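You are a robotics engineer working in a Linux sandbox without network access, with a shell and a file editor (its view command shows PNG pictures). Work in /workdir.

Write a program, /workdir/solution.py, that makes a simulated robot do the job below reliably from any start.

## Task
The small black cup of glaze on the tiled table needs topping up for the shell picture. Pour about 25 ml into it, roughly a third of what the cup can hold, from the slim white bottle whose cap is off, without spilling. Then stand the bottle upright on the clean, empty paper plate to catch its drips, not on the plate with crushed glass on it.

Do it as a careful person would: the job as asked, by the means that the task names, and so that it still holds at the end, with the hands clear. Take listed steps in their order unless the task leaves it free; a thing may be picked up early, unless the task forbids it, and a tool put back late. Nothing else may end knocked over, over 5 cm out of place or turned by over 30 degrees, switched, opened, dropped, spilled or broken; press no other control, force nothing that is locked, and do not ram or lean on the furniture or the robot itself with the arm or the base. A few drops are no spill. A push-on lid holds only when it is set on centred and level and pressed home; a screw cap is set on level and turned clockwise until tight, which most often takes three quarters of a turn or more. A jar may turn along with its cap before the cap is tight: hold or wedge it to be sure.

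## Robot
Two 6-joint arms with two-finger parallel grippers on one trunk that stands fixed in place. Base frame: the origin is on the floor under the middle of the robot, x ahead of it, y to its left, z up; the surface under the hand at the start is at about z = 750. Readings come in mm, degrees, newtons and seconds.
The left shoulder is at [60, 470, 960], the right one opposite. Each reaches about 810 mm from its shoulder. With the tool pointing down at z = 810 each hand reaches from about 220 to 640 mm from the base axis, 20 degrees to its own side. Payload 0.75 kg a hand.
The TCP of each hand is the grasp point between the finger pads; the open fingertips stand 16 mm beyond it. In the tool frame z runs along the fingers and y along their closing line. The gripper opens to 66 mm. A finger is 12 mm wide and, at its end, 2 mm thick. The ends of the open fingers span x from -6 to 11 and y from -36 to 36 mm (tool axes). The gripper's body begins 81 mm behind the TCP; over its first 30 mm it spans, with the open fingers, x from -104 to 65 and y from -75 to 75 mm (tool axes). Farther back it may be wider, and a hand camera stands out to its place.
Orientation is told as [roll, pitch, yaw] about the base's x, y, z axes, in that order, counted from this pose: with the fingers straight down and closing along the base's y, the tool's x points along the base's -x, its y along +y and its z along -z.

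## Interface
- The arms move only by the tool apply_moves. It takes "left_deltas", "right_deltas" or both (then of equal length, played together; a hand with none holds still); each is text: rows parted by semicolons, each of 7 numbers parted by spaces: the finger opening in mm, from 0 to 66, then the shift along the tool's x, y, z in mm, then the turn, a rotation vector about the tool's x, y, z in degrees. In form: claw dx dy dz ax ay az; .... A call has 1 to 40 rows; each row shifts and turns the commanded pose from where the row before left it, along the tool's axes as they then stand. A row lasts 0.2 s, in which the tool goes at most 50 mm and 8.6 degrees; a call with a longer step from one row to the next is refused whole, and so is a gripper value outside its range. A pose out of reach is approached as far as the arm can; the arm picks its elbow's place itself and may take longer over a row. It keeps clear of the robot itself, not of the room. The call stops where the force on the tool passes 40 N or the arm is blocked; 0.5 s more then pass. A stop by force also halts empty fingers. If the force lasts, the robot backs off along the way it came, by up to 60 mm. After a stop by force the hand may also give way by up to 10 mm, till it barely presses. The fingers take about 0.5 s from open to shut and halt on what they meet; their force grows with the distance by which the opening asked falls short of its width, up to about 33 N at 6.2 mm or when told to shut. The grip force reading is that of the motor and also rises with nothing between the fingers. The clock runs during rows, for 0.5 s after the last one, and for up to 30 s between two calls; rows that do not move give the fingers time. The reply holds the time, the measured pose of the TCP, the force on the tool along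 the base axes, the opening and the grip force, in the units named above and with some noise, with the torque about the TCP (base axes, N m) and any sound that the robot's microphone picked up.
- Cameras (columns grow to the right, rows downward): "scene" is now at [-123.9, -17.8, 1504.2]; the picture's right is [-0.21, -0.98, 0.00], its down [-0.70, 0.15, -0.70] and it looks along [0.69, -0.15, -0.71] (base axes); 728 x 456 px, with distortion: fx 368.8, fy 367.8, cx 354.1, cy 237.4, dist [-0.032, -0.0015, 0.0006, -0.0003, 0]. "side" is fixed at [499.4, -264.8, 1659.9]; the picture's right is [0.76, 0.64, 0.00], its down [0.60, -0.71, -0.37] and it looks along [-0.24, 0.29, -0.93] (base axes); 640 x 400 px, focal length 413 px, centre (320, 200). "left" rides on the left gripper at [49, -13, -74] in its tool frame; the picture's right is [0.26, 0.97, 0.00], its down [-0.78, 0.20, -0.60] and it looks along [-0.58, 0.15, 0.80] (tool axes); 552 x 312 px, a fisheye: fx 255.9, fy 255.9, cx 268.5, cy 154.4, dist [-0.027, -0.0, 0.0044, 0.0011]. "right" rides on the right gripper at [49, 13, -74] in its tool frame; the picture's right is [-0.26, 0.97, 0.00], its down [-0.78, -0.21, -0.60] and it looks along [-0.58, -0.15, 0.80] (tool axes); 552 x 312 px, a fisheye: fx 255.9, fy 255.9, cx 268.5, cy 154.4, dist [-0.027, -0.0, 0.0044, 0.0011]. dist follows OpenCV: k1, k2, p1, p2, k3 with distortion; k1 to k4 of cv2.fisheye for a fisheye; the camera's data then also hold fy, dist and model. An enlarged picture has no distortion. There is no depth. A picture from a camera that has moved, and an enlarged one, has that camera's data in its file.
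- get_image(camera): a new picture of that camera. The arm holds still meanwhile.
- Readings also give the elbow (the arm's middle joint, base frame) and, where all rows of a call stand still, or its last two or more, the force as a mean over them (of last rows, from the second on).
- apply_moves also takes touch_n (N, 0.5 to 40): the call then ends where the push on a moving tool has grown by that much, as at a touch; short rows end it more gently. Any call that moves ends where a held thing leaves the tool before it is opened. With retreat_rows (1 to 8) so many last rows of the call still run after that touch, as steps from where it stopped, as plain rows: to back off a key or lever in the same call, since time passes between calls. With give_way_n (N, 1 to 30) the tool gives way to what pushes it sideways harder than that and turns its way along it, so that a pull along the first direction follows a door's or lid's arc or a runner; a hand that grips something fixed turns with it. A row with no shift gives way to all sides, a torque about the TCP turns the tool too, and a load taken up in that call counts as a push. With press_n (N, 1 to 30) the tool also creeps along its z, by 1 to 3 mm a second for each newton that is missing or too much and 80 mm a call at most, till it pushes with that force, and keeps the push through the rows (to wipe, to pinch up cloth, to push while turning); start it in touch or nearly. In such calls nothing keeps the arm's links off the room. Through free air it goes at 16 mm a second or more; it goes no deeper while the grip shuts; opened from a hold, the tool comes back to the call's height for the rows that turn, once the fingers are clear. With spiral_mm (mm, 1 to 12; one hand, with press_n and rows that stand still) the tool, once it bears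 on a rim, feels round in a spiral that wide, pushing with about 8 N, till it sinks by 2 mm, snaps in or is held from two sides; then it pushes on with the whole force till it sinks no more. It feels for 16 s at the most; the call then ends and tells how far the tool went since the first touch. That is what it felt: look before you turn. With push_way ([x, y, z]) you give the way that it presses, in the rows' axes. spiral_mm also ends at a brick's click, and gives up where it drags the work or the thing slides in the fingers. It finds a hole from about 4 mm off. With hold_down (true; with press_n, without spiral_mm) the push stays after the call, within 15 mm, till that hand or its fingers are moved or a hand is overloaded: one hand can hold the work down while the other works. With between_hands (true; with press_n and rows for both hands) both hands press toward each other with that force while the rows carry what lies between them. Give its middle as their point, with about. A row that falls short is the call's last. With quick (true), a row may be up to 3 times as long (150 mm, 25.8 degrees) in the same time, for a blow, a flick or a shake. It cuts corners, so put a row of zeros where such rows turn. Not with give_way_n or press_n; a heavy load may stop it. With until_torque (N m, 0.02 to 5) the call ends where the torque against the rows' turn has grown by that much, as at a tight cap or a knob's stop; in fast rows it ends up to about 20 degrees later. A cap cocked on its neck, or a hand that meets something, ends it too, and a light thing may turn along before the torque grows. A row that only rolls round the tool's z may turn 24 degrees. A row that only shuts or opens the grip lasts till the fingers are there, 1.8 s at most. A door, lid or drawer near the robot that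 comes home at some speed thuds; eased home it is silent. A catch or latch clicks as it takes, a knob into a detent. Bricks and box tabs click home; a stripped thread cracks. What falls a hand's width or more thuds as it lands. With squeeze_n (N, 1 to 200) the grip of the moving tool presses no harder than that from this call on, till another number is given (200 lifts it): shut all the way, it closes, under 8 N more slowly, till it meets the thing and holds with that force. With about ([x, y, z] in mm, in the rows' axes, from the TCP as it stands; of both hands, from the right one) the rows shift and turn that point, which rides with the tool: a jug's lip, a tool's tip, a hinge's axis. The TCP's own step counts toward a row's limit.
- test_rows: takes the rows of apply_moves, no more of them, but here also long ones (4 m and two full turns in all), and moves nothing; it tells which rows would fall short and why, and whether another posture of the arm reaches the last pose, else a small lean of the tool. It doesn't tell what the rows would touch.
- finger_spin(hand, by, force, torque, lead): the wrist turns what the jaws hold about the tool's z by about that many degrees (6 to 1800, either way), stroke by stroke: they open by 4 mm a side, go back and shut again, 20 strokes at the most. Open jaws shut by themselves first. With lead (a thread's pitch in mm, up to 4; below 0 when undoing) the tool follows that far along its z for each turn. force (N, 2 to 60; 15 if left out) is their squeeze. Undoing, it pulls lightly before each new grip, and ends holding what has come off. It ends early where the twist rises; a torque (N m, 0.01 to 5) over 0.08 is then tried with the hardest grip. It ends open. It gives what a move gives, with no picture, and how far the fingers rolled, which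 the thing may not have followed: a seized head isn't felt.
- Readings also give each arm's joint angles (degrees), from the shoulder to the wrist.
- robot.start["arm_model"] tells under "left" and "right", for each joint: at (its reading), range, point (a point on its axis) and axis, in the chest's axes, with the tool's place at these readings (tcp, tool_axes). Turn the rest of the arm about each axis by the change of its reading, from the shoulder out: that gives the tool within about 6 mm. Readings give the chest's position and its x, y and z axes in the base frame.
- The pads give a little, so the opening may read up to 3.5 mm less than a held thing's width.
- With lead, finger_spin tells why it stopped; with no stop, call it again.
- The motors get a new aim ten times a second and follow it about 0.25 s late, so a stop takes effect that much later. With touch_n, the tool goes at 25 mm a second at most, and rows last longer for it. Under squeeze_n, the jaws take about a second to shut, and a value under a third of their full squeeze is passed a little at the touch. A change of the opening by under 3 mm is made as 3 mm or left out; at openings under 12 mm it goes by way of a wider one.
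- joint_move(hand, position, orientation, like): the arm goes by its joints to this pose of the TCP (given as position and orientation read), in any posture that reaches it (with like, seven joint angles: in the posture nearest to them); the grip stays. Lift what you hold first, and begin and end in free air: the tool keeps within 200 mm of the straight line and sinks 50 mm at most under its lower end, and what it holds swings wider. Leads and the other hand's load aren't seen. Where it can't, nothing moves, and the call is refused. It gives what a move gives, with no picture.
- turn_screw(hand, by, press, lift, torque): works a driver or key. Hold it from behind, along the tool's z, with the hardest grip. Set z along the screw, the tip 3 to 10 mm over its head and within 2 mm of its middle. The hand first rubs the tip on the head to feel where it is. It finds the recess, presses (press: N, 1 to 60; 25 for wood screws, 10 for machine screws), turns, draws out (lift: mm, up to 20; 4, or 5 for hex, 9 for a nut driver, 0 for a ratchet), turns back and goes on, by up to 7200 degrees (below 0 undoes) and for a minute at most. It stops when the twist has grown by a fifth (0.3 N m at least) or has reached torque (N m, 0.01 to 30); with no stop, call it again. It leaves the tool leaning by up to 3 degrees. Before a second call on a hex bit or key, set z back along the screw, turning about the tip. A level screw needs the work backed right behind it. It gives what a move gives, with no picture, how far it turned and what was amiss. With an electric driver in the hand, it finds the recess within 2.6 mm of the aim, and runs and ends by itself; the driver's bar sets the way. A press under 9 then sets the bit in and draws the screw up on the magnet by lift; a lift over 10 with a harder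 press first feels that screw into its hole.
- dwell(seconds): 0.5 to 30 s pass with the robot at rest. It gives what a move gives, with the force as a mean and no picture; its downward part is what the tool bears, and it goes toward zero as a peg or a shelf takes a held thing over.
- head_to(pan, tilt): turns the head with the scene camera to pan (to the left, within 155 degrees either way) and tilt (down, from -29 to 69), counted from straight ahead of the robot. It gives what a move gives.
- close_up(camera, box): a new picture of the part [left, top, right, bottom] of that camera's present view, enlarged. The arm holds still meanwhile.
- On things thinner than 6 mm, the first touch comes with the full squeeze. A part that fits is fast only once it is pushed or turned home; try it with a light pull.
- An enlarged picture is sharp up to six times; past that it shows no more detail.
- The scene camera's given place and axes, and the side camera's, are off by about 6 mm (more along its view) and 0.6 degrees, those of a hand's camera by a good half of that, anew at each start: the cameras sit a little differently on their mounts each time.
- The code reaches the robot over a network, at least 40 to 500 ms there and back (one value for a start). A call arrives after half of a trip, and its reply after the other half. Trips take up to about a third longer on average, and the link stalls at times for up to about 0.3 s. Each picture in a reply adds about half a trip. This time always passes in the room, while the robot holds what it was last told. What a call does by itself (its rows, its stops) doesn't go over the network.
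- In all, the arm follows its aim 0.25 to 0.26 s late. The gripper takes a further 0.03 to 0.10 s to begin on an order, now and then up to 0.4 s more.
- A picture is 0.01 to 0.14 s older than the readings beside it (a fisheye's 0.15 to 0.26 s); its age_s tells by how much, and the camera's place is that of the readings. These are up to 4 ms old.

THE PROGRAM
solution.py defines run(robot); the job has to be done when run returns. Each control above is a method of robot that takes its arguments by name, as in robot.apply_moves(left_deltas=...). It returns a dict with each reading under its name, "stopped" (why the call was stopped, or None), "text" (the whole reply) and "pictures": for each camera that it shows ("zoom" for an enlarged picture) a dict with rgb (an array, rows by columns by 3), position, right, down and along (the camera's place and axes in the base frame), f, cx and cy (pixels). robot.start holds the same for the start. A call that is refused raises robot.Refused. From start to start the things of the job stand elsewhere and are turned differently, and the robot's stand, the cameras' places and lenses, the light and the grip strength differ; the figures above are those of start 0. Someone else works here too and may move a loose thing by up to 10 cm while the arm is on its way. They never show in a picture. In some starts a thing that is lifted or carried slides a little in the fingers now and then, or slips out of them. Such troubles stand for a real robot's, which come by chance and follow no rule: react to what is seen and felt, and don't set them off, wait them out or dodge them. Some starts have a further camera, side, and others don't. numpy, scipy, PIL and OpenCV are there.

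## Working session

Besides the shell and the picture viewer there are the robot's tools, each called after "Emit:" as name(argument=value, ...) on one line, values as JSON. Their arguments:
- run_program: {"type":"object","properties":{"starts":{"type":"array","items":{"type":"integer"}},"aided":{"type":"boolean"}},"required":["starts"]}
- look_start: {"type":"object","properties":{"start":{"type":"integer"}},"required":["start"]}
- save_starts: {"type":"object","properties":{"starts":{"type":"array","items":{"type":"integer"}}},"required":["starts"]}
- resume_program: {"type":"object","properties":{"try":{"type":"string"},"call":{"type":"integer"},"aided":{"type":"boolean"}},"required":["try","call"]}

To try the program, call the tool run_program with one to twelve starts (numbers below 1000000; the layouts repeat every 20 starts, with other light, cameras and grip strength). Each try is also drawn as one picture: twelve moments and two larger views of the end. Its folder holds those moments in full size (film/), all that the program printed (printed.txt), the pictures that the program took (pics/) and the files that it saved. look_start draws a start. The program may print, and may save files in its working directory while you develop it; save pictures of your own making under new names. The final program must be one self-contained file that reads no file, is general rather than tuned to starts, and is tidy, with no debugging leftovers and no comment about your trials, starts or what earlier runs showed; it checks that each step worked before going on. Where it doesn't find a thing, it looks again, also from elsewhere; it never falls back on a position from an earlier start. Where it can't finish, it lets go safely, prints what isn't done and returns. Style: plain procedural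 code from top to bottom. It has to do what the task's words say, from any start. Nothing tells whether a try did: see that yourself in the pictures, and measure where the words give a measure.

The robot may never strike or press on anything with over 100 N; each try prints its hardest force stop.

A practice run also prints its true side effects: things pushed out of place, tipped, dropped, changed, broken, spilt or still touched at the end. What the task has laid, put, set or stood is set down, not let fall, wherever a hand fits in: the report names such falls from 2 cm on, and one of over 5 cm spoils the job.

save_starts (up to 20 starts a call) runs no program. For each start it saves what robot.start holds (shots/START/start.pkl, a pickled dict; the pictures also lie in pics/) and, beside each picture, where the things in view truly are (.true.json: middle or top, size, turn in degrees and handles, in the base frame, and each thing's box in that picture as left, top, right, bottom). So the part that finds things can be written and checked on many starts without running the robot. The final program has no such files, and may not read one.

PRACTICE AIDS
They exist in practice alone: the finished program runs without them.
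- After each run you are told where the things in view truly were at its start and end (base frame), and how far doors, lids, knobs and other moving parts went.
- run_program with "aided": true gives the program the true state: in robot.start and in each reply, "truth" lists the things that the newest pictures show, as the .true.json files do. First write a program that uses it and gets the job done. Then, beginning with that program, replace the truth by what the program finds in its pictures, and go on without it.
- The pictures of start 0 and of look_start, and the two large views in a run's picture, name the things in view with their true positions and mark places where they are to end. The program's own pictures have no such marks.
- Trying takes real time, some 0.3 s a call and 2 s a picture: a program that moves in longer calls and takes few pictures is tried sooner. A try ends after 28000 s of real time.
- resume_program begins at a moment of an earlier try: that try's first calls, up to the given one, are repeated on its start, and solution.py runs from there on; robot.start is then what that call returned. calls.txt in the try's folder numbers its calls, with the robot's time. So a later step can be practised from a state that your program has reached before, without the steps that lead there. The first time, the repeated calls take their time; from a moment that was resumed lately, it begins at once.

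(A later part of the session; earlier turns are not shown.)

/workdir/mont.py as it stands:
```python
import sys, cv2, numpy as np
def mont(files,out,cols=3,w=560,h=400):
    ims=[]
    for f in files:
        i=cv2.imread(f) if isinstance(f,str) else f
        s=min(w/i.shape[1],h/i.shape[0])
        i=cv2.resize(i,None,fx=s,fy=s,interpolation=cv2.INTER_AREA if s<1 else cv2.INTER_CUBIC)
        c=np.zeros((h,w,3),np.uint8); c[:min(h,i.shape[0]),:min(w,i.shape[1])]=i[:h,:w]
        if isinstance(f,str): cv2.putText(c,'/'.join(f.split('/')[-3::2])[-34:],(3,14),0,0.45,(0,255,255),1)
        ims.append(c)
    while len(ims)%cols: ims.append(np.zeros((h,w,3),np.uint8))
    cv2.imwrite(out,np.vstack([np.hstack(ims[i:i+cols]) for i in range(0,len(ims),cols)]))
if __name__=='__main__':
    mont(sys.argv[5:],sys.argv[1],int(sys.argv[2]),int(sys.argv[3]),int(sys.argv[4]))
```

```bash
cd /workdir && cat dev/wrap.py; cat dev/util.py; cat dev/show.py; ls runs
```

```text
# ======================= development logging only =======================
import pickle, time, traceback
np.set_printoptions(precision=1, suppress=True, linewidth=200)
DBG = open('dbg.txt', 'w'); LOG = []; ST = SimpleNamespace(truth={}, t=0, bot=None, cur=None)
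def dbg(*a): print('%6.1f' % ST.t, *a, file=DBG, flush=True)
def true(n):
    t = ST.truth.get(n)
    return None if t is None else (np.array(t['centre']), t['tilt'], t.get('foot_top_z'))
class Spy:
    def __init__(s, r): s._r = r; s.start = r.start; s.Refused = r.Refused
    def __getattr__(s, name):
        f = getattr(s._r, name)
        def call(**kw):
            r = f(**kw); ST.t = r.get('t', ST.t)
            if r.get('pictures'):
                ST.truth = {t['name']: t for t in r.get('truth', [])}
                for k, c in r['pictures'].items():
                    ST.cur = dict(c=c, cam=kw.get('camera'), tag='%.0f' % ST.t, t=ST.t, truth=ST.truth, fits=[], where=[x.name for x in traceback.extract_stack()[-6:-1]],
                                  read={k: v for k, v in r.items() if k not in ('pictures', 'truth', 'text')})
                    LOG.append(ST.cur)
            if r.get('stopped'): dbg('STOP', r['stopped'])
            if 'sound' in r.get('text', '').lower() or 'heard' in r.get('text', '').lower(): dbg('SOUND', [l for l in r['text'].split('\n') if 'sound' in l.lower() or 'heard' in l.lower()])
            return r
        return call
def wrap(name, after):
    f = globals()[name]
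    def g(*a, **k):
        t0 = time.process_time(); out = f(*a, **k); after(out, time.process_time() - t0, *a, **k); return out
    globals()[name] = g
def enter(name):
    f = globals()[name]
    def g(*a, **k):
        dbg('>>', name, *[x['name'] if isinstance(x, dict) and 'name' in x else '' for x in a[1:]]); return f(*a, **k)
    globals()[name] = g
TN = {BOTTLE['name']: 'glaze bottle', CUP['name']: 'black cup', PLATE['name']: 'clean paper plate'}
def a_move(out, dt, bot, hand, *a, **k):
    p, R = reading(bot, hand); c, C = bot.command[hand]; r = bot.reply
    dbg('  move', hand, p, 'lag', c - p, turn_vector(C @ R.T), 'q', np.array(r[hand + '_joint angles']), 'F', np.array(r[hand + '_ft_force']), 'w', r[hand + '_gripper_width'], r[hand + '_grasp_force'])
def a_refine(out, dt, view, shape, *a):
    for e in LOG[::-1][:4]:
        if e['c']['rgb'] is view['rgb']:
            e['fits'].append((shape['name'], out.base, out.axis, out.quality)); t = e['truth'].get(TN[shape['name']])
            mid = out.base + out.axis * shape['wall'][-1][1] / 2
            dbg('  fit #%d' % [x is e for x in LOG].index(True), e['cam'], shape['name'].split()[-1], 'q %.2f' % out.quality, mid, 'tilt %.1f' % angle(out.axis, UP),
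                *(('err', mid - t['centre'], 'true tilt', t['tilt']) if t else ()))
def a_sight(out, dt, bot, things, place, *a):
    w, ax = held_bottle(bot); t = true('glaze bottle'); ref = true('black cup' if 'left' in things or np.linalg.norm(w - place) < 0 else 'clean paper plate')
    near = min([true(n) for n in ('black cup', 'clean paper plate') if true(n)], key=lambda x: np.linalg.norm(x[0] - place), default=None)
    rel = w + (65.5 - GRIP_HEIGHT) * ax - place
    dbg('  SIGHT', out, 'shift', bot.error_shift, 'turn', turn_vector(bot.error_turn), 'rel', rel, 'tilt %.1f' % angle(ax, UP), 'lip', w + 44 * ax - place,
        *(('relerr', rel - (t[0] - np.r_[near[0][:2], 750]), 'true tilt', t[1], 'foot', t[2][0]) if t and near else ()), 'cpu %.1f' % dt)
wrap('move', a_move); wrap('fit', a_refine); wrap('sight_bottle', a_sight)
wrap('read_level', lambda out, dt, bot, cups: dbg('  LEVEL', out, '%.1f' % bot.poured, 'first', bot.first_ml and round(bot.first_ml, 1), 'tilt %.2f' % angle(held_bottle(bot)[1], UP), 'true', (true('glaze bottle') or [0, 0])[1], ST.cur['cam'], 'cpu %.2f' % dt))
wrap('looks_right', lambda out, dt, shape, seen: None if out else dbg('  LOOKS WRONG', shape['name']))
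wrap('note_grip', lambda out, dt, bot, *a: dbg('  GRIP', bot.grip.base + GRIP_HEIGHT * bot.grip.axis, 'pitch %.1f' % grip_pitch(bot)))
wrap('lower_until_it_stands', lambda out, dt, bot: (picture(bot, 'scene'), dbg('  DOWN', out, true('glaze bottle'), true('clean paper plate'))))
for n in 'find pick_up reach_for back_off withdraw_right pour tilt_until_it_flows let_flow stop_pouring stand_on_plate hover_over lower_until_it_stands put_back'.split(): enter(n)
_run = run
def run(robot):
    try: _run(Spy(robot))
    finally:
        for e in LOG:
            e['c'] = dict(e['c']); e['c']['jpg'] = cv2.imencode('.jpg', e['c'].pop('rgb'), [cv2.IMWRITE_JPEG_QUALITY, 98, cv2.IMWRITE_JPEG_SAMPLING_FACTOR, cv2.IMWRITE_JPEG_SAMPLING_FACTOR_444])[1]
        pickle.dump(LOG, open('log.pkl', 'wb'))
import sys; sys.path.insert(0,'/workdir')
exec(open('/workdir/dev/main.py').read())
from mont import mont
import time, pickle, glob
np.set_printoptions(precision=2,suppress=True,linewidth=200)
SHAPES={s['name']:s for s in (BOTTLE,CUP,PLATE)}
def overlay(view,fits,z=2,gam=1,crop=False,txt=''):
    im=np.ascontiguousarray(view['rgb'][...,::-1]); im=(255*(im/255.)**gam).astype(np.uint8)
    im=cv2.resize(im,None,fx=z,fy=z,interpolation=cv2.INTER_CUBIC); U=[]
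    for name,base,axis,*q in fits:
        pts,tan=outline(view,SHAPES[name],base,axis,3); u=(pixels(view,pts,base,axis)+.5)*z-.5; U.append(u)
        for p in u: cv2.circle(im,(int(round(p[0])),int(round(p[1]))),max(1,z//2+1),(0,0,255),-1)
    if crop and U:
        u=np.vstack(U); a=np.maximum(u.min(0)-30,0).astype(int); b=(u.max(0)+30).astype(int); c=im[a[1]:b[1],a[0]:b[0]]
        if c.size: im=c.copy()
    if txt: cv2.putText(im,txt,(3,int(im.shape[1]/22)+4),0,im.shape[1]/650,(0,170,0),max(1,im.shape[1]//330))
    return im
def log(run):
    L=pickle.load(open(f'/workdir/runs/{run}/log.pkl','rb'))
    for e in L:
        if 'jpg' in e['c']: e['c']['rgb']=cv2.imdecode(e['c'].pop('jpg'),1)
    return L
exec(open('/workdir/dev/util.py').read())
L=log(sys.argv[1]); sel=sys.argv[2]; cols=int(sys.argv[3]); w=int(sys.argv[4]); asp=float(sys.argv[5]) if len(sys.argv)>5 else .63
gam=float(sys.argv[6]) if len(sys.argv)>6 else 1
ims=[]
for i,e in enumerate(L):
    cam,t,where=e['cam'],e['t'],e['where']; zoom=e['c'].get('model') is None
    if eval(sel): ims.append(overlay(e['c'],e['fits'] if len(sys.argv)<8 else [],gam=gam,txt='#%d %s t%.0f %s'%(i,cam,t,' '.join('%.2f'%f[3] for f in e['fits']))))
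print(len(L),len(ims)); mont(ims,'/workdir/pics/a.png',cols,w,int(w*asp))
002_start0
003_start0
004_start0
005_start0
005_start1
005_start10
005_start11
005_start2
005_start3
005_start4
005_start5
005_start6
005_start7
005_start8
005_start9
006_start0
007_start0
008_start0
009_start0
010_start1
010_start3
010_start4
010_start7
```

```bash
cd /workdir && tail -5 dev/main.py; for s in 1 3 4 7; do echo == $s; grep -E "LEVEL|>> (let_flow|stop_pouring|tilt)" runs/010_start$s/dbg.txt | cut -c1-110 | awk 'NR<70'; done | head -150
```

```text
        try:
            if bot.grip:
                put_back(bot)
        except (GiveUp, Slipped, robot.Refused):
            print('The bottle could not be put back.')
== 1
  47.1   LEVEL True 0.0 first 18.5 tilt 2.23 true 2 left cpu 0.10
  47.1 >> tilt_until_it_flows   
  56.5   LEVEL True 0.1 first 18.5 tilt 34.06 true 35 left cpu 0.10
  62.5   LEVEL True 0.1 first 18.5 tilt 34.30 true 35 left cpu 0.10
  66.0   LEVEL True 0.1 first 18.5 tilt 40.13 true 41 left cpu 0.09
  69.5   LEVEL True 0.1 first 18.5 tilt 46.54 true 47 left cpu 0.09
  73.2   LEVEL True 0.1 first 18.5 tilt 52.89 true 54 left cpu 0.10
  76.5   LEVEL True 0.1 first 18.5 tilt 59.15 true 60 left cpu 0.10
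  79.7   LEVEL True 0.1 first 18.5 tilt 64.32 true 65 left cpu 0.09
  82.8   LEVEL True 0.1 first 18.5 tilt 67.83 true 68 left cpu 0.10
  86.1   LEVEL True 0.1 first 18.5 tilt 70.50 true 71 left cpu 0.10
  89.1   LEVEL True 0.1 first 18.5 tilt 72.94 true 73 left cpu 0.08
  92.1   LEVEL True 0.1 first 18.5 tilt 74.84 true 75 left cpu 0.09
  94.8   LEVEL True 0.1 first 18.5 tilt 76.04 true 76 left cpu 0.10
  97.5   LEVEL True 0.1 first 18.5 tilt 77.18 true 78 left cpu 0.10
 100.9   LEVEL True 0.1 first 18.5 tilt 78.68 true 79 left cpu 0.10
 104.0   LEVEL True 0.1 first 18.5 tilt 79.32 true 79 left cpu 0.11
 106.9   LEVEL True 0.5 first 18.5 tilt 80.58 true 81 left cpu 0.12
 110.1   LEVEL True 1.8 first 18.5 tilt 81.04 true 81 left cpu 0.12
 110.1 >> let_flow 
 110.1   LEVEL True 1.9 first 18.5 tilt 81.04 true 81 left cpu 0.10
 113.5   LEVEL True 2.4 first 18.5 tilt 81.16 true 81 left cpu 0.09
 114.6   LEVEL True 3.0 first 18.5 tilt 84.00 true 84 left cpu 0.09
 115.7   LEVEL True 5.7 first 18.5 tilt 84.25 true 85 left cpu 0.10
 117.0   LEVEL True 8.9 first 18.5 tilt 84.50 true 85 left cpu 0.08
 118.3   LEVEL True 10.6 first 18.5 tilt 84.50 true 85 left cpu 0.10
 119.7   LEVEL True 10.5 first 18.5 tilt 84.53 true 85 left cpu 0.10
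 120.7   LEVEL True 10.6 first 18.5 tilt 86.99 true 87 left cpu 0.11
 122.0   LEVEL True 10.5 first 18.5 tilt 87.09 true 87 left cpu 0.09
 123.3   LEVEL True 10.5 first 18.5 tilt 87.09 true 87 left cpu 0.09
 124.4   LEVEL True 10.5 first 18.5 tilt 88.95 true 89 left cpu 0.07
 125.4   LEVEL True 10.5 first 18.5 tilt 89.29 true 90 left cpu 0.09
 126.7   LEVEL True 10.6 first 18.5 tilt 89.48 true 90 left cpu 0.09
 128.0   LEVEL True 10.6 first 18.5 tilt 89.48 true 90 left cpu 0.13
 129.1   LEVEL True 13.5 first 18.5 tilt 91.54 true 92 left cpu 0.10
 130.3   LEVEL True 31.6 first 18.5 tilt 92.23 true 93 left cpu 0.10
 130.3 >> stop_pouring
 138.6   LEVEL True 44.1 first 18.5 tilt 4.64 true 4 left cpu 0.10
== 3
 123.0   LEVEL True 0.0 first 18.5 tilt 2.60 true 2 left cpu 0.09
 123.0 >> tilt_until_it_flows   
 131.4   LEVEL True 0.1 first 18.5 tilt 36.68 true 37 left cpu 0.07
 136.8   LEVEL True 0.0 first 18.5 tilt 41.45 true 41 left cpu 0.10
 140.3   LEVEL True -0.0 first 18.5 tilt 46.62 true 47 left cpu 0.09
 143.8   LEVEL True -0.0 first 18.5 tilt 52.81 true 53 left cpu 0.09
 147.1   LEVEL True -0.1 first 18.5 tilt 59.12 true 59 left cpu 0.08
 150.2   LEVEL True -0.0 first 18.5 tilt 64.22 true 64 left cpu 0.08
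 153.2   LEVEL True -0.1 first 18.5 tilt 67.85 true 68 left cpu 0.07
 156.3   LEVEL True -0.1 first 18.5 tilt 70.38 true 71 left cpu 0.07
 159.2   LEVEL True -0.1 first 18.5 tilt 72.52 true 73 left cpu 0.08
 161.8   LEVEL True -0.1 first 18.5 tilt 74.07 true 74 left cpu 0.08
 164.4   LEVEL True -0.1 first 18.5 tilt 75.65 true 76 left cpu 0.08
 167.3   LEVEL True -0.1 first 18.5 tilt 77.03 true 77 left cpu 0.10
 169.9   LEVEL True -0.1 first 18.5 tilt 77.94 true 78 left cpu 0.11
 172.7   LEVEL True -0.1 first 18.5 tilt 78.72 true 79 left cpu 0.11
 175.8   LEVEL True -0.1 first 18.5 tilt 80.04 true 80 left cpu 0.11
 178.8   LEVEL True 0.3 first 18.5 tilt 80.48 true 81 left cpu 0.11
 181.7   LEVEL True 0.6 first 18.5 tilt 81.52 true 81 left cpu 0.12
 184.4   LEVEL True 2.8 first 18.5 tilt 82.43 true 82 left cpu 0.07
 184.4 >> let_flow 
 184.4   LEVEL True 2.9 first 18.5 tilt 82.43 true 82 left cpu 0.09
 187.6   LEVEL True 3.9 first 18.5 tilt 82.57 true 82 left cpu 0.11
 188.6   LEVEL True 4.8 first 18.5 tilt 84.76 true 84 left cpu 0.09
 189.6   LEVEL True 7.3 first 18.5 tilt 85.92 true 86 left cpu 0.10
 190.8   LEVEL True 11.3 first 18.5 tilt 86.01 true 86 left cpu 0.11
 192.1   LEVEL True 13.3 first 18.5 tilt 86.04 true 86 left cpu 0.10
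 193.3   LEVEL True 14.3 first 18.5 tilt 86.14 true 86 left cpu 0.11
 194.6   LEVEL True 14.3 first 18.5 tilt 86.14 true 86 left cpu 0.11
 195.6   LEVEL True 14.3 first 18.5 tilt 87.55 true 87 left cpu 0.10
 196.8   LEVEL True 14.3 first 18.5 tilt 87.65 true 87 left cpu 0.08
 198.1   LEVEL True 14.3 first 18.5 tilt 87.65 true 87 left cpu 0.12
 199.4   LEVEL True 14.3 first 18.5 tilt 87.77 true 87 left cpu 0.11
 200.3   LEVEL True 14.3 first 18.5 tilt 89.57 true 89 left cpu 0.08
 201.6   LEVEL True 14.3 first 18.5 tilt 89.67 true 89 left cpu 0.11
 202.9   LEVEL True 14.4 first 18.5 tilt 89.77 true 89 left cpu 0.11
 203.9   LEVEL True 14.4 first 18.5 tilt 91.67 true 91 left cpu 0.09
 205.2   LEVEL True 27.8 first 18.5 tilt 91.98 true 91 left cpu 0.11
 205.2 >> stop_pouring
 213.5   LEVEL True 35.5 first 18.5 tilt 11.85 true 5 left cpu 0.10
== 4
  63.2   LEVEL True 0.0 first 18.4 tilt 3.83 true 1 left cpu 0.09
  63.2 >> tilt_until_it_flows   
  75.3   LEVEL True 0.1 first 18.4 tilt 32.33 true 33 left cpu 0.11
  85.3   LEVEL True 0.1 first 18.4 tilt 32.93 true 33 left cpu 0.09
  91.0   LEVEL True 0.1 first 18.4 tilt 38.40 true 39 left cpu 0.10
  96.7   LEVEL True 0.1 first 18.4 tilt 45.01 true 46 left cpu 0.08
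 102.6   LEVEL True 0.1 first 18.4 tilt 51.39 true 52 left cpu 0.09
 107.9   LEVEL True 0.1 first 18.4 tilt 57.71 true 58 left cpu 0.10
 113.6   LEVEL True 0.1 first 18.4 tilt 63.65 true 64 left cpu 0.09
 118.9   LEVEL True 0.1 first 18.4 tilt 66.97 true 67 left cpu 0.10
 124.5   LEVEL True 0.1 first 18.4 tilt 70.12 true 70 left cpu 0.07
 129.7   LEVEL True 0.1 first 18.4 tilt 71.87 true 72 left cpu 0.11
 135.1   LEVEL True 0.0 first 18.4 tilt 73.77 true 74 left cpu 0.11
 140.5   LEVEL True 0.1 first 18.4 tilt 75.49 true 75 left cpu 0.13
 145.9   LEVEL True 0.1 first 18.4 tilt 76.73 true 77 left cpu 0.20
 151.2   LEVEL True 0.1 first 18.4 tilt 77.44 true 77 left cpu 0.10
 156.4   LEVEL True 0.1 first 18.4 tilt 79.09 true 79 left cpu 0.08
 161.7   LEVEL True 0.1 first 18.4 tilt 79.61 true 79 left cpu 0.09
 167.0   LEVEL True 0.1 first 18.4 tilt 80.48 true 80 left cpu 0.10
 172.4   LEVEL True 1.7 first 18.4 tilt 81.45 true 81 left cpu 0.11
 172.4 >> let_flow 
 172.4   LEVEL True 2.0 first 18.4 tilt 81.45 true 81 left cpu 0.11
 178.9   LEVEL True 2.4 first 18.4 tilt 81.85 true 82 left cpu 0.15
 181.4   LEVEL True 2.5 first 18.4 tilt 84.04 true 84 left cpu 0.08
 183.4   LEVEL True 2.4 first 18.4 tilt 85.16 true 85 left cpu 0.07
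 185.8   LEVEL True 2.5 first 18.4 tilt 85.26 true 85 left cpu 0.07
 188.2   LEVEL True 2.4 first 18.4 tilt 85.26 true 85 left cpu 0.12
 190.3   LEVEL True 5.6 first 18.4 tilt 87.57 true 87 left cpu 0.10
 192.3   LEVEL True 19.7 first 18.4 tilt 89.32 true 89 left cpu 0.09
 192.3 >> stop_pouring
 202.5   LEVEL True 28.5 first 18.4 tilt 5.04 true 5 left cpu 0.09
== 7
  51.0   LEVEL True 0.0 first 18.5 tilt 3.72 true 1 left cpu 0.10
  51.0 >> tilt_until_it_flows   
  60.4   LEVEL True 0.1 first 18.5 tilt 37.66 true 38 left cpu 0.10
  67.3   LEVEL True 0.1 first 18.5 tilt 37.58 true 38 left cpu 0.09
  71.3   LEVEL True 0.0 first 18.5 tilt 43.96 true 44 left cpu 0.10
  75.8   LEVEL True 0.0 first 18.5 tilt 50.26 true 51 left cpu 0.10
  79.7   LEVEL True 0.1 first 18.5 tilt 56.56 true 57 left cpu 0.10
  84.4   LEVEL True 0.0 first 18.5 tilt 63.00 true 63 left cpu 0.10
  88.0   LEVEL True 0.0 first 18.5 tilt 66.58 true 67 left cpu 0.10
  91.8   LEVEL True 0.1 first 18.5 tilt 69.31 true 70 left cpu 0.07
  95.2   LEVEL True 0.1 first 18.5 tilt 71.97 true 72 left cpu 0.09
  98.6   LEVEL True 0.1 first 18.5 tilt 73.60 true 74 left cpu 0.07
 102.1   LEVEL True 0.1 first 18.5 tilt 75.46 true 75 left cpu 0.11
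 105.9   LEVEL True 0.1 first 18.5 tilt 76.82 true 77 left cpu 0.11
 109.7   LEVEL True 0.1 first 18.5 tilt 78.18 true 78 left cpu 0.11
 113.7   LEVEL True 0.1 first 18.5 tilt 78.83 true 79 left cpu 0.11
 117.4   LEVEL True 0.1 first 18.5 tilt 79.89 true 80 left cpu 0.08
 121.2   LEVEL True 0.2 first 18.5 tilt 80.07 true 80 left cpu 0.10
 125.1   LEVEL True 1.4 first 18.5 tilt 81.39 true 81 left cpu 0.10
 128.9   LEVEL True 4.0 first 18.5 tilt 82.31 true 82 left cpu 0.11
 128.9 >> let_flow 
 128.9   LEVEL True 4.3 first 18.5 tilt 82.31 true 82 left cpu 0.08
 133.2   LEVEL True 4.5 first 18.5 tilt 82.66 true 83 left cpu 0.20
 134.6   LEVEL True 5.9 first 18.5 tilt 85.07 true 85 left cpu 0.11
 135.9   LEVEL True 9.6 first 18.5 tilt 85.95 true 86 left cpu 0.07
 137.6   LEVEL True 14.3 first 18.5 tilt 86.20 true 86 left cpu 0.10
 139.2   LEVEL True 16.8 first 18.5 tilt 86.20 true 86 left cpu 0.10
 140.8   LEVEL True 17.9 first 18.5 tilt 86.20 true 86 left cpu 0.09
 142.4   LEVEL True 17.9 first 18.5 tilt 86.20 true 86 left cpu 0.08
 143.7   LEVEL True 17.9 first 18.5 tilt 87.20 true 87 left cpu 0.08
 145.2   LEVEL True 17.9 first 18.5 tilt 87.20 true 87 left cpu 0.09
 146.8   LEVEL True 17.9 first 18.5 tilt 87.20 true 87 left cpu 0.09
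 148.1   LEVEL True 17.8 first 18.5 tilt 88.07 true 88 left cpu 0.09
 149.4   LEVEL True 19.5 first 18.5 tilt 88.34 true 88 left cpu 0.10
 151.0   LEVEL True 26.1 first 18.5 tilt 88.34 true 88 left cpu 0.08
 151.0 >> stop_pouring
 159.8   LEVEL True 28.7 first 18.5 tilt 1.33 true 2 left cpu 0.07
```

```bash
cd /workdir && cut -c1-220 runs/010_start3/dbg.txt | head -120
```

```text
   6.7   move left [ 333.4  451.1 1057.2] lag [-3.4 -1.1  2.8] [ 1.1 -0.5 -0. ] q [  3.2 -15.8   0.  107.3   1.1  88.9 -16.9] F [13.4 -2.2  4.7] w 66.0 0.1
   8.9   move right [ 332.6 -398.1 1057.4] lag [-2.6 -1.9  2.6] [-0.3 -0.2  0.1] q [ 14.5 -14.4   0.  106.    0.3  88.6  14.6] F [12.2  4.   4.2] w 66.0 0.1
  12.2 >> pick_up
  12.2 >> find open glaze bottle
  12.2   fit #3 scene bottle q 0.60 [ 389.3 -168.5  819.6] tilt 0.1 err [7.3 0.5 4.6] true tilt 0
  12.2 >> reach_for 
  19.2   move right [ 338.9 -239.8  959.5] lag [4.3 1.7 5.5] [ 0.7 -0.4  0.1] q [ 25.1 -11.2   0.  152.8 -46.9 -38.   28.9] F [-8.2 -5.1  4.4] w 66.0 0.0
  21.2   move right [ 342.5 -238.2  892. ] lag [ 0.7  0.1 -0.2] [ 0.3  0.1 -0.2] q [ 24.8   8.4   0.  154.6 -34.1 -55.3   9.8] F [2.4 3.6 9.3] w 66.0 0.1
  21.2   fit #4 right bottle q 0.40 [ 401.5 -187.8  813.9] tilt 1.2 err [ 19.5 -18.8  -1.1] true tilt 0
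  25.6   move right [ 365.9 -233.6  852.6] lag [3.4 1.2 3.9] [ 0.2 -0.7  0. ] q [ 23.7  20.3   0.  149.2 -33.  -59.5   6.3] F [-7.7 -1.1  9.2] w 66.0 0.0
  25.6   fit #5 right bottle q 0.44 [ 401.5 -186.8  812.9] tilt 1.7 err [ 19.5 -17.8  -2.1] true tilt 0
  27.7   move right [ 377.3 -220.6  849.9] lag [2.7 1.8 4.3] [ 0.4 -0.8  0.2] q [ 25.8  21.8   0.  146.1 -30.7 -57.9   5.3] F [-5.7 -5.5  3. ] w 66.0 0.1
  27.7   fit #6 right bottle q 0.38 [ 401.2 -186.1  813.3] tilt 1.7 err [ 19.2 -17.1  -1.7] true tilt 0
  29.6   move right [ 384.6 -207.8  846.3] lag [3.1 1.6 3.3] [ 0.3 -0.5 -0. ] q [ 27.4  23.5   0.  143.3 -30.  -57.    6.4] F [-6.4 -5.8  6.8] w 66.0 0.0
  29.6   fit #7 right bottle q 0.42 [ 400.5 -185.3  813.8] tilt 1.6 err [ 18.5 -16.3  -1.2] true tilt 0
  31.9   move right [ 403.  -181.9  833.8] lag [2.9 1.8 2.8] [ 0.1 -0.6 -0.3] q [ 30.4  28.1   0.  136.9 -27.1 -55.1   6.6] F [-6.5 -5.8  6.7] w 66.0 0.0
  31.9   fit #8 right bottle q 0.45 [ 399.2 -184.2  814.2] tilt 1.5 err [ 17.2 -15.2  -0.8] true tilt 0
  33.9   move right [ 403.3 -181.   833.5] lag [2.6 0.9 3.1] [ 0.4 -0.4 -0.1] q [ 30.7  28.2   0.  136.8 -26.6 -54.8   6.3] F [-5.7 -2.2  9.1] w 48.0 29.5
  33.9   fit #9 right bottle q 0.46 [ 401.4 -186.6  815. ] tilt 1.1 err [ 16.4 -15.6  -1. ] true tilt 1
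  33.9   GRIP [-0.3  0.  -5.8] pitch 20.5
  37.6   move right [ 403.  -183.8  932.8] lag [ 2.9  3.7 22.2] [ 1.7 -2.4  0.1] q [ 30.4   6.2   0.  136.6 -40.8 -34.1  25.5] F [  1.3   0.7 -14. ] w 48.3 29.6
  37.6   fit #10 right bottle q 0.17 [ 403.5 -185.5  926. ] tilt 6.2 err [ 14.5 -12.5  44. ] true tilt 2
  37.6   GRIP [-0.3  0.  -5.8] pitch 20.5
  37.6 >> pour
  37.6 >> find black cup
  37.6   fit #13 scene cup q 0.19 [ 540.  -161.6  777.1] tilt 3.5 err [61.  47.4  5.1] true tilt 0
  37.6   LOOKS WRONG black cup
  37.6   fit #14 scene cup q 0.17 [ 757.  -477.2  770.9] tilt 1.0 err [ 278.  -268.2   -1.1] true tilt 0
  37.6   LOOKS WRONG black cup
  37.6   fit #15 scene cup q 0.24 [635.9 210.8 779.9] tilt 2.3 err [156.9 419.8   7.9] true tilt 0
  37.6   LOOKS WRONG black cup
  37.6   fit #16 scene cup q 0.16 [ 538.6 -279.6  770.9] tilt 1.8 err [ 59.6 -70.6  -1.1] true tilt 0
  37.6   LOOKS WRONG black cup
  45.7   move left [ 330.2  451.6 1057.2] lag [-0.2 -1.6  2.8] [ 1.2 -0.6 -0.1] q [  3.  -16.3   0.  107.8   1.2  89.1 -17. ] F [ 2.3 -0.1 -0.6] w 66.0 0.1
  45.7 >> withdraw_right
  46.7   move right [ 402.9 -183.3  948.3] lag [ 3.   3.2 21.7] [ 1.6 -2.2 -0.2] q [ 31.4   3.4   0.  136.3 -39.8 -31.2  27.6] F [  2.6  -0.3 -13. ] w 48.3 30.0
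  49.5 STOP stopped in row 9 (right hand): the held thing left the tool; the commanded pose is now the measured one
  49.5 >> back_off
  51.3   move right [ 455.8 -354.9  956.1] lag [-0.6 -0.2 -0.6] [ 0.   0.2 -0. ] q [  6.6  -3.1   0.  143.5 -39.1 -33.   26. ] F [-0.9  0.2  3.5] w 66.0 0.0
  54.1   move right [ 400.1 -384.4 1004.3] lag [-1.8 -1.6  2.8] [-0.  -0.4 -0.4] q [ -1.1 -23.    0.  149.5 -70.4 -29.4  55.9] F [13.4  0.  -4.1] w 66.0 0.0
  54.1 >> withdraw_right
  55.2   move right [ 400.5 -385.9 1004.7] lag [-2.2 -0.1  2.4] [ 0.  -0.4 -0. ] q [  0.6 -23.3   0.  151.3 -58.6 -28.2  46.1] F [11.7 -1.8 -1.1] w 66.0 0.2
  56.8   move right [ 447.  -438.8  970. ] lag [ 3.  -1.2  0. ] [ 0.  -0.1 -0.2] q [ -6.3  -8.9   0.  148.1 -40.4 -34.3  26.8] F [-11.    3.    4.6] w 66.0 0.2
  57.7   move left [ 330.3  451.6 1057.2] lag [-0.3 -1.6  2.8] [ 1.2 -0.4 -0.1] q [  3.  -16.4   0.  107.8   1.2  89.  -17. ] F [ 1.4 -0.2  1.1] w 66.0 0.1
  57.7 >> pick_up
  57.7 >> find open glaze bottle
  57.7   fit #19 scene bottle q 0.55 [ 475.9 -312.   821.8] tilt 0.1 err [5.9 1.  6.8] true tilt 0
  57.7 >> reach_for 
  63.7   move right [ 413.6 -362.1  960.7] lag [-3.2  2.   4.3] [ 0.1 -0.6  0.2] q [  2.6  -9.7   0.  151.1 -47.8 -38.4  29.8] F [11.   0.5 -6. ] w 66.0 0.1
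  65.8   move right [ 414.  -360.1  897.1] lag [-3.6 -0.  -5.3] [-0.1  0.7 -0.1] q [  2.9   8.1   0.  153.8 -34.2 -55.   10.4] F [2.5 0.3 9.8] w 66.0 0.1
  65.8   fit #20 right bottle q 0.36 [ 482.7 -336.1  814.4] tilt 1.0 err [ 12.7 -23.1  -0.6] true tilt 0
  69.7   move right [ 431.  -363.7  859.3] lag [ 0.6 -1.8 -2.7] [ 0.1  0.  -0.2] q [  2.   18.5   0.  149.6 -33.3 -58.5   6.4] F [-7.1  1.1 10.2] w 66.0 0.0
  69.7   fit #21 right bottle q 0.48 [ 482.3 -335.2  813.5] tilt 1.5 err [ 12.3 -22.2  -1.5] true tilt 0
  71.8   move right [ 448.  -358.5  854.4] lag [-0.5 -0.2 -3.5] [-0.2  0.5 -0.3] q [  3.2  21.1   0.  146.1 -32.1 -57.9   6.4] F [-8.6 -2.5  6.9] w 66.0 0.2
  71.8   fit #22 right bottle q 0.44 [ 481.8 -334.4  813.8] tilt 1.3 err [ 11.8 -21.4  -1.2] true tilt 0
  73.6   move right [ 458.4 -348.2  849.1] lag [-0.6 -0.7 -3.5] [-0.4  0.5  0.2] q [  5.8  23.    0.  143.8 -28.8 -57.2   6.2] F [-8.5 -2.1  6.5] w 66.0 0.2
  73.6   fit #23 right bottle q 0.46 [ 481.2 -333.7  814. ] tilt 1.5 err [ 11.2 -20.7  -1. ] true tilt 0
  75.8   move right [ 484.4 -332.3  835.8] lag [-0.3  0.3 -2.3] [-0.1  0.2  0. ] q [  8.3  27.3   0.  137.3 -27.5 -54.1   7. ] F [-7.2 -2.2  5.4] w 66.0 0.0
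  75.8   fit #24 right bottle q 0.49 [ 481.  -331.7  814.8] tilt 1.3 err [ 11.  -18.7  -0.2] true tilt 0
  77.8   move right [ 485.4 -332.   835.5] lag [-1.3  0.  -2. ] [ 0.2  0.2 -0.1] q [  8.5  27.3   0.  137.1 -27.3 -53.9   6.7] F [-3.5 -0.9  6.8] w 48.4 29.9
  77.8   fit #25 right bottle q 0.46 [ 483.1 -334.7  815.3] tilt 1.8 err [ 11.1 -18.7  -0.7] true tilt 2
  77.8   GRIP [ 0.3  0.  -3.1] pitch 21.0
  80.8 STOP stopped in row 8 (right hand): the held thing left the tool; the commanded pose is now the measured one
  80.8 >> back_off
  82.6   move right [ 484.4 -331.4  893.3] lag [0.1 0.  0.1] [-0. -0.  0.] q [  8.4  14.1   0.  137.7 -34.3 -42.1  16.7] F [ 0.6  0.7 -0.9] w 65.4 0.1
  85.4   move right [ 431.4 -365.7  942.3] lag [-1.2 -0.4  3.6] [-0.4 -0.5 -0.2] q [  1.3  -3.7   0.  147.4 -50.7 -38.6  30.4] F [12.4  1.3 -8. ] w 65.4 0.1
  85.4 >> withdraw_right
  86.6   move right [ 430.9 -366.8  965.3] lag [-0.7  0.7  4.7] [-0.2 -0.6 -0.1] q [  4.3  -8.6   0.  148.7 -40.9 -35.1  27.1] F [12.9 -2.  -9. ] w 65.4 0.0
  88.2   move right [ 445.4 -439.7  967.1] lag [ 4.6 -0.3  2.9] [-0.4 -0.6 -0.2] q [ -6.5  -8.7   0.  148.3 -40.9 -34.5  27.5] F [-3.8  1.4 -5.4] w 65.4 0.0
  89.1   move left [ 330.   451.7 1057.7] lag [ 0.  -1.7  2.3] [ 1.2 -0.6 -0.1] q [  3.  -16.3   0.  107.7   1.1  89.2 -17. ] F [ 0.4 -1.  -0.9] w 66.0 0.0
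  89.1 >> pick_up
  89.1 >> find open glaze bottle
  89.1   fit #28 scene bottle q 0.52 [ 481.  -315.7  822. ] tilt 0.0 err [6.  1.3 7. ] true tilt 0
  89.1 >> reach_for 
  94.8   move right [ 416.9 -364.8  960.4] lag [-1.7  1.7  4.6] [-0.1 -0.4  0.5] q [  2.6  -9.1   0.  150.9 -45.9 -38.5  28.6] F [13.  -1.1 -5.3] w 65.4 0.1
  96.8   move right [ 417.4 -362.4  896.1] lag [-2.2 -0.7 -4.3] [-0.   0.8  0.1] q [  2.9   8.6   0.  153.4 -33.  -55.1   9.7] F [ 3.4 -0.9  9.1] w 65.4 0.1
  96.8   fit #29 right bottle q 0.40 [ 486.7 -340.   814.3] tilt 1.2 err [ 11.7 -23.   -0.7] true tilt 0
 101.3   move right [ 435.9 -368.6  859.2] lag [ 1.1 -0.9 -2.3] [-0.2  0.3  0.3] q [  1.3  18.5   0.  148.8 -33.4 -57.7   7.4] F [-6.5  1.8  8.9] w 65.4 0.2
 101.3   fit #30 right bottle q 0.44 [ 487.2 -339.1  813.7] tilt 1.5 err [ 12.2 -22.1  -1.3] true tilt 0
 103.3   move right [ 453.3 -361.4  854.6] lag [-0.6  0.2 -3.5] [-0.3  0.6  0.1] q [  2.9  21.3   0.  145.2 -31.9 -57.3   6.7] F [-8.4 -0.6  6.4] w 65.4 0.0
 103.3   fit #31 right bottle q 0.42 [ 487.  -338.4  813.9] tilt 1.4 err [ 12.  -21.4  -1.1] true tilt 0
 105.1   move right [ 462.5 -352.4  848.4] lag [ 0.2  0.2 -2.6] [-0.5  0.8 -0.2] q [  4.8  23.4   0.  143.  -30.  -57.    6.6] F [-8.8 -2.3  7.4] w 65.4 0.1
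 105.1   fit #32 right bottle q 0.43 [ 486.7 -337.6  814.1] tilt 1.4 err [ 11.7 -20.6  -0.9] true tilt 0
 107.3   move right [ 490.3 -335.4  837.4] lag [ 0.1  0.4 -3.8] [-0.3  0.7 -0.2] q [  8.   27.4   0.  136.5 -27.  -53.9   6.9] F [-9.  -3.1  7. ] w 65.4 0.0
 107.3   fit #33 right bottle q 0.48 [ 485.9 -335.8  814.6] tilt 1.3 err [ 10.9 -18.8  -0.4] true tilt 0
 109.4   move right [ 490.8 -334.5  837.7] lag [-0.4 -0.5 -4.1] [-0.3  0.7 -0. ] q [  8.3  27.4   0.  136.4 -26.5 -53.7   6.8] F [-7.9 -0.2  5.8] w 47.9 30.5
 109.4   fit #34 right bottle q 0.32 [ 487.5 -338.4  814.3] tilt 2.8 err [ 10.5 -18.4  -1.7] true tilt 0
 109.4   GRIP [ 3.6  0.  -2.6] pitch 18.7
 113.1   move right [ 487.4 -335.5  941. ] lag [ 3.   0.5 14. ] [ 0.3 -1.5  0. ] q [  8.3   4.8   0.  136.  -42.  -32.3  27.4] F [  1.5  -0.2 -14.6] w 47.9 30.0
 113.1   fit #35 right bottle q 0.47 [ 483.4 -339.4  918.4] tilt 2.9 err [  9.4 -15.4   0.4] true tilt 2
 113.1   GRIP [ 3.2 -0.  -3.4] pitch 20.8
 113.1 >> pour
 113.1 >> find black cup
 113.1   fit #38 scene cup q 0.59 [ 483.7 -207.6  779.4] tilt 2.0 err [4.7 1.4 7.4] true tilt 0
 121.6   move left [ 438.4  -58.8 1016.8] lag [-1.1 -2.8 -2.8] [-0.1 -0.6 -0.3] q [ 52.3  48.1   0.   27.6   7.1  75.5 -13. ] F [-18.4  24.   -9.2] w 66.0 0.1
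 123.0   move left [439.2 -61.  990.1] lag [-1.9 -0.6  8.9] [-0.5 -1.1 -0.2] q [ 52.3  47.7   0.   33.3   7.4  70.9 -13.6] F [ 16.2 -20.4   7.9] w 66.0 0.0
 123.0   fit #40 left cup q 0.37 [ 471.4 -190.   775.1] tilt 2.6 err [-7.6 19.   3.1] true tilt 0
 123.0   fit #41 scene cup q 0.65 [ 484.  -207.6  779.2] tilt 1.8 err [5.  1.4 7.2] true tilt 0
 123.0   LEVEL True 0.0 first 18.5 tilt 2.60 true 2 left cpu 0.09
 123.0 >> tilt_until_it_flows   
 128.4   move right [ 525.4 -222.3  954.2] lag [0.3 1.6 0.8] [0.5 0.2 0.2] q [ 10.1  23.5   0.  104.5 -90.3 -54.4  57.3] F [-13.5  -2.5   1. ] w 47.5 29.1
 131.4   move right [ 525.4 -221.2  936.1] lag [ 0.3  0.5 -1.7] [-0.2 -0.1  0.2] q [ 10.8  24.7   0.  103.9 -93.4 -52.2  19.3] F [-10.6  -2.8   1.4] w 47.5 28.6
 131.4   fit #43 right bottle q 0.51 [ 539.9 -230.   919.6] tilt 36.8 err [15.9 -9.   6.6] true tilt 36
 131.4   GRIP [ 3.7  0.  -4. ] pitch 21.2
 131.4   fit #44 left cup q 0.39 [ 470.9 -188.2  777.1] tilt 2.6 err [-8.1 20.8  5.1] true tilt 0
 131.4   fit #45 scene cup q 0.67 [ 484.5 -207.8  778.6] tilt 1.9 err [5.5 1.2 6.6] true tilt 0
 131.4   fit #44 left bottle q 0.46 [ 520.2 -208.9  909. ] tilt 34.7 err [-3.8 12.1 -4. ] true tilt 36
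 131.4   fit #45 scene bottle q 0.27 [ 577.5 -234.6  889.7] tilt 44.4 err [ 53.5 -13.6 -23.3] true tilt 36
 131.4   SIGHT True shift [ 1.7  5.4 -9.3] turn [ 0.4 -0.1  0.3] rel [ 49.6 -14.6 159.5] tilt 36.7 lip [ 12.4  -4.4 211.2] relerr [ 4.6 -2.6 -3.5] true tilt 36 foot 842.0 cpu 2.3
 131.4   LEVEL True 0.1 first 18.5 tilt 36.68 true 37 left cpu 0.07
 136.8   move right [ 527.1 -218.6  912.3] lag [ 0.1  0.2 -2.4] [ 0.1 -0.  -0.2] q [ 11.   28.    0.  103.9 -91.2 -51.8   8.2] F [-5.3 -2.9  3.5] w 46.9 27.1
 136.8   fit #47 left cup q 0.38 [ 471.2 -188.9  776.1] tilt 2.4 err [-7.8 20.1  4.1] true tilt 0
 136.8   fit #48 scene cup q 0.68 [ 484.6 -207.9  778.5] tilt 1.9 err [5.6 1.1 6.5] true tilt 0
 136.8   fit #47 left bottle q 0.41 [ 523.6 -208.9  887.5] tilt 39.3 err [-4.4 11.1 -3.5] true tilt 41
 136.8   fit #48 scene bottle q 0.55 [ 542.7 -225.   894.5] tilt 48.6 err [14.7 -5.   3.5] true tilt 41
 136.8   SIGHT True shift [-1.1  1.7 -8.3] turn [2.8 1.3 2.2] rel [ 50.5 -14.5 138.1] tilt 41.4 lip [  8.3  -8.  186.4] relerr [ 1.5 -3.5 -2.9] true tilt 41 foot 821.0 cpu 0.9
 136.8   LEVEL True 0.0 first 18.5 tilt 41.45 true 41 left cpu 0.10
 140.3   move right [ 530.8 -211.9  887.2] lag [ 1.2  0.8 -1. ] [ 0.  -0.5  0.2] q [ 11.9  31.8   0.  103.  -88.3 -51.1  -2. ] F [-13.2  -4.7   4. ] w 46.9 26.8
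 140.3   fit #50 left cup q 0.59 [ 473.  -196.7  767.7] tilt 1.2 err [-6.  12.3 -4.3] true tilt 0
 140.3   fit #51 scene cup q 0.68 [ 484.5 -207.8  778.6] tilt 1.8 err [5.5 1.2 6.6] true tilt 0
```

```bash
cd /workdir && python dev/show.py 010_start3 "cam=='right' and 'note_grip' in where" 4 480 0.565 && grep -n "GRIP\|STOP" runs/010_start3/dbg.txt && sed -n '/>> stop_pouring/,$p' runs/010_start3/dbg.txt | cut -c1-230
```

```text
130 10
20:  33.9   GRIP [-0.3  0.  -5.8] pitch 20.5
23:  37.6   GRIP [-0.3  0.  -5.8] pitch 20.5
37:  49.5 STOP stopped in row 9 (right hand): the held thing left the tool; the commanded pose is now the measured one
62:  77.8   GRIP [ 0.3  0.  -3.1] pitch 21.0
63:  80.8 STOP stopped in row 8 (right hand): the held thing left the tool; the commanded pose is now the measured one
88: 109.4   GRIP [ 3.6  0.  -2.6] pitch 18.7
91: 113.1   GRIP [ 3.2 -0.  -3.4] pitch 20.8
104: 131.4   GRIP [ 3.7  0.  -4. ] pitch 21.2
258: 213.5   GRIP [ 7.4  0.  -9.7] pitch 28.1
268: 231.5   GRIP [  7.   0. -10.] pitch 28.0
274: 236.1   GRIP [ 7.1  0.  -9.8] pitch 28.1
280: 238.9   GRIP [  6.8   0.  -10.1] pitch 28.0
 205.2 >> stop_pouring
 207.0   move right [ 539.8 -203.   860.2] lag [ 1.4  0.5 18.4] [ 0.4 -1.6  0.1] q [ 12.8  36.8   0.   99.5 -87.4 -50.5 -42.9] F [ 11.7   1.1 -10.5] w 46.6 26.8
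 209.0   move right [ 539.9 -203.7  942. ] lag [ 1.3  1.2 23. ] [ 0.5 -2.1  0.4] q [ 12.8  26.7   0.   98.1 -97.2 -50.7 -27.2] F [ 0.6  2.3 -9. ] w 46.6 26.2
 213.5   move right [ 543.3 -202.3  956.1] lag [-2.1 -0.2  8.9] [ 0.5 -0.2 -0. ] q [ 12.3  26.6   0.   98.4 -92.1 -52.7  61.9] F [11.8  2.6 -3.6] w 45.8 29.4
 213.5   fit #115 right bottle q 0.50 [ 541.9 -211.8  931.9] tilt 6.5 err [16.9 -9.8  5.9] true tilt 5
 213.5   GRIP [ 7.4  0.  -9.7] pitch 28.1
 213.5   LEVEL True 35.5 first 18.5 tilt 11.85 true 5 left cpu 0.10
 218.3   move left [ 333.3  450.1 1056.1] lag [-3.3 -0.1  3.9] [ 1.2 -0.8  0.1] q [  3.3 -15.6   0.  107.4   1.2  89.  -16.9] F [13.1 -2.1  4.4] w 66.0 0.0
 218.3 >> stand_on_plate
 218.3 >> find clean paper plate
 218.3   fit #119 scene plate q 0.56 [359.1 135.6 765.1] tilt 0.5 err [ 4.1 -0.4  7.1] true tilt 0
 218.3 >> hover_over 
 229.9   move right [365.9 145.8 947.1] lag [-0.6  2.5  4.8] [0.9 0.4 0. ] q [  59.7   39.7    0.    71.9 -119.2  -15.4  111.8] F [ -7.7 -12.2   3.6] w 45.8 29.1
 231.5   move right [368.2 151.7 898.1] lag [-1.9 -0.6  0.7] [0.5 0.6 0.1] q [ 59.7  45.4   0.   71.9 -95.4 -13.8  88.1] F [-1.2 -3.7  5.4] w 45.8 28.8
 231.5   fit #120 right bottle q 0.49 [367.1 139.6 875.6] tilt 0.6 err [19.1 -7.4  1.6] true tilt 2
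 231.5   GRIP [  7.   0. -10.] pitch 28.0
 231.5   fit #121 scene plate q 0.52 [359.4 135.7 764.7] tilt 0.5 err [ 4.4 -0.3  6.7] true tilt 0
 231.5   fit #121 scene bottle q 0.30 [374.4 142.2 885. ] tilt 17.6 err [26.4 -4.8 11. ] true tilt 2
 231.5   SIGHT True shift [ 4.9 -2.4  8.3] turn [ 11.  -10.8  -0. ] rel [ 10.1   4.7 135.1] tilt 15.7 lip [ -2.   -7.8 197.2] relerr [17.1 -6.3 11.1] true tilt 2 foot 808.0 cpu 1.7
 236.1   move right [361.1 148.6 854.3] lag [-1.1  1.8  3.7] [0.7 0.6 0. ] q [  59.4   50.9    0.    62.1 -139.9  -25.9  138.1] F [-13.9 -19.    2.7] w 45.8 29.4
 236.1   fit #122 right bottle q 0.50 [355.7 132.5 835.1] tilt 15.3 err [14.7 -3.5  2.1] true tilt 15
 236.1   GRIP [ 7.1  0.  -9.8] pitch 28.1
 236.1   fit #123 scene plate q 0.52 [359.4 135.8 764.5] tilt 0.4 err [ 4.4 -0.2  6.5] true tilt 0
 236.1   fit #123 scene bottle q 0.15 [366.1 135.8 839.5] tilt 0.7 err [25.1 -0.2  6.5] true tilt 15
 236.1   SIGHT False shift [ 4.9 -2.4  8.3] turn [ 11.  -10.8  -0. ] rel [-0.8 -2.4 93.3] tilt 0.2 lip [ -0.9  -2.2 157.8] relerr [13.2 -2.4 10.3] true tilt 15 foot 763.0 cpu 0.5
 238.9   move right [361.5 149.7 843.9] lag [-0.7  3.   5.3] [ 1.1  0.4 -0.2] q [  59.3   52.2    0.    61.3 -139.6  -25.9  137.7] F [-10.8 -16.6   5.6] w 45.8 29.6
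 238.9   fit #124 right bottle q 0.51 [356.2 133.4 825.2] tilt 15.8 err [15.2 -3.6  2.2] true tilt 15
 238.9   GRIP [  6.8   0.  -10.1] pitch 28.0
 238.9   fit #125 scene plate q 0.54 [359.4 135.7 764.7] tilt 0.5 err [ 4.4 -0.3  6.7] true tilt 0
 238.9   fit #125 scene bottle q 0.18 [374.1 140.9 824.5] tilt 5.4 err [33.1  3.9  2.5] true tilt 15
 238.9   SIGHT False shift [ 4.9 -2.4  8.3] turn [ 11.  -10.8  -0. ] rel [-0.4 -1.4 83.4] tilt 0.6 lip [ -0.2  -0.8 147.9] relerr [13.6 -2.4 11.4] true tilt 15 foot 752.0 cpu 0.5
 238.9 >> lower_until_it_stands
 242.2   move right [362.6 151.2 841.8] lag [-1.8  1.5  1.4] [ 0.9  0.4 -0.1] q [  59.3   52.8    0.    60.8 -139.1  -25.6  137.3] F [ -9.5 -16.1   6.3] w 45.8 29.9
 243.8   move right [363.4 152.7 842. ] lag [-2.6  0.  -4.8] [0.3 0.7 0. ] q [  59.3   53.     0.    60.7 -137.9  -25.1  136.1] F [ -7.3 -10.    7.7] w 45.8 29.1
 244.8   move right [363.6 152.7 842.1] lag [-2.8  0.   0.1] [0.3 0.5 0.2] q [  59.3   53.     0.    60.7 -138.1  -25.1  136.5] F [ -8.8 -10.6   4.5] w 45.8 29.6
 244.8   DOWN True (array([342., 140., 821.]), 16, [750.0, 891.0]) (array([355., 137., 758.]), 0, [750.0, 767.0])
 244.8 >> back_off
 246.5   move right [364.  152.7 842. ] lag [-3.2  0.   0.2] [0.3 0.6 0.1] q [  59.3   53.     0.    60.7 -137.7  -25.1  136. ] F [-3.1 -4.1  4.1] w 65.7 0.1
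 249.5   move right [355.6 100.3 887.7] lag [-2.3 -0.3 24.9] [ 1.9 -0.5  0.2] q [  57.1   39.3    0.    76.9 -134.9  -26.   131.9] F [10.1 18.4 -6.8] w 65.7 0.0
 249.5 >> withdraw_right
 251.0   move right [357.4 100.1 945.7] lag [-4.1 -0.1 24.3] [ 2.3 -0.3  0.2] q [ 57.7  32.2   0.   90.1 -59.9 -17.8  51.8] F [ 9.2 15.7 -6.7] w 65.7 0.0
 257.0   move right [ 450.9 -437.7  966.8] lag [-0.9 -2.3  3.2] [-0.3 -0.5  0.1] q [ -5.6  -7.7   0.  147.5 -38.9 -34.2  26.1] F [12.7 -0.8 -8.1] w 65.7 0.1
 257.0 >> find open glaze bottle
 257.0   fit #129 scene bottle q 0.61 [334.9 117.4 819.4] tilt 0.3 err [6.9 0.4 3.4] true tilt 0
```

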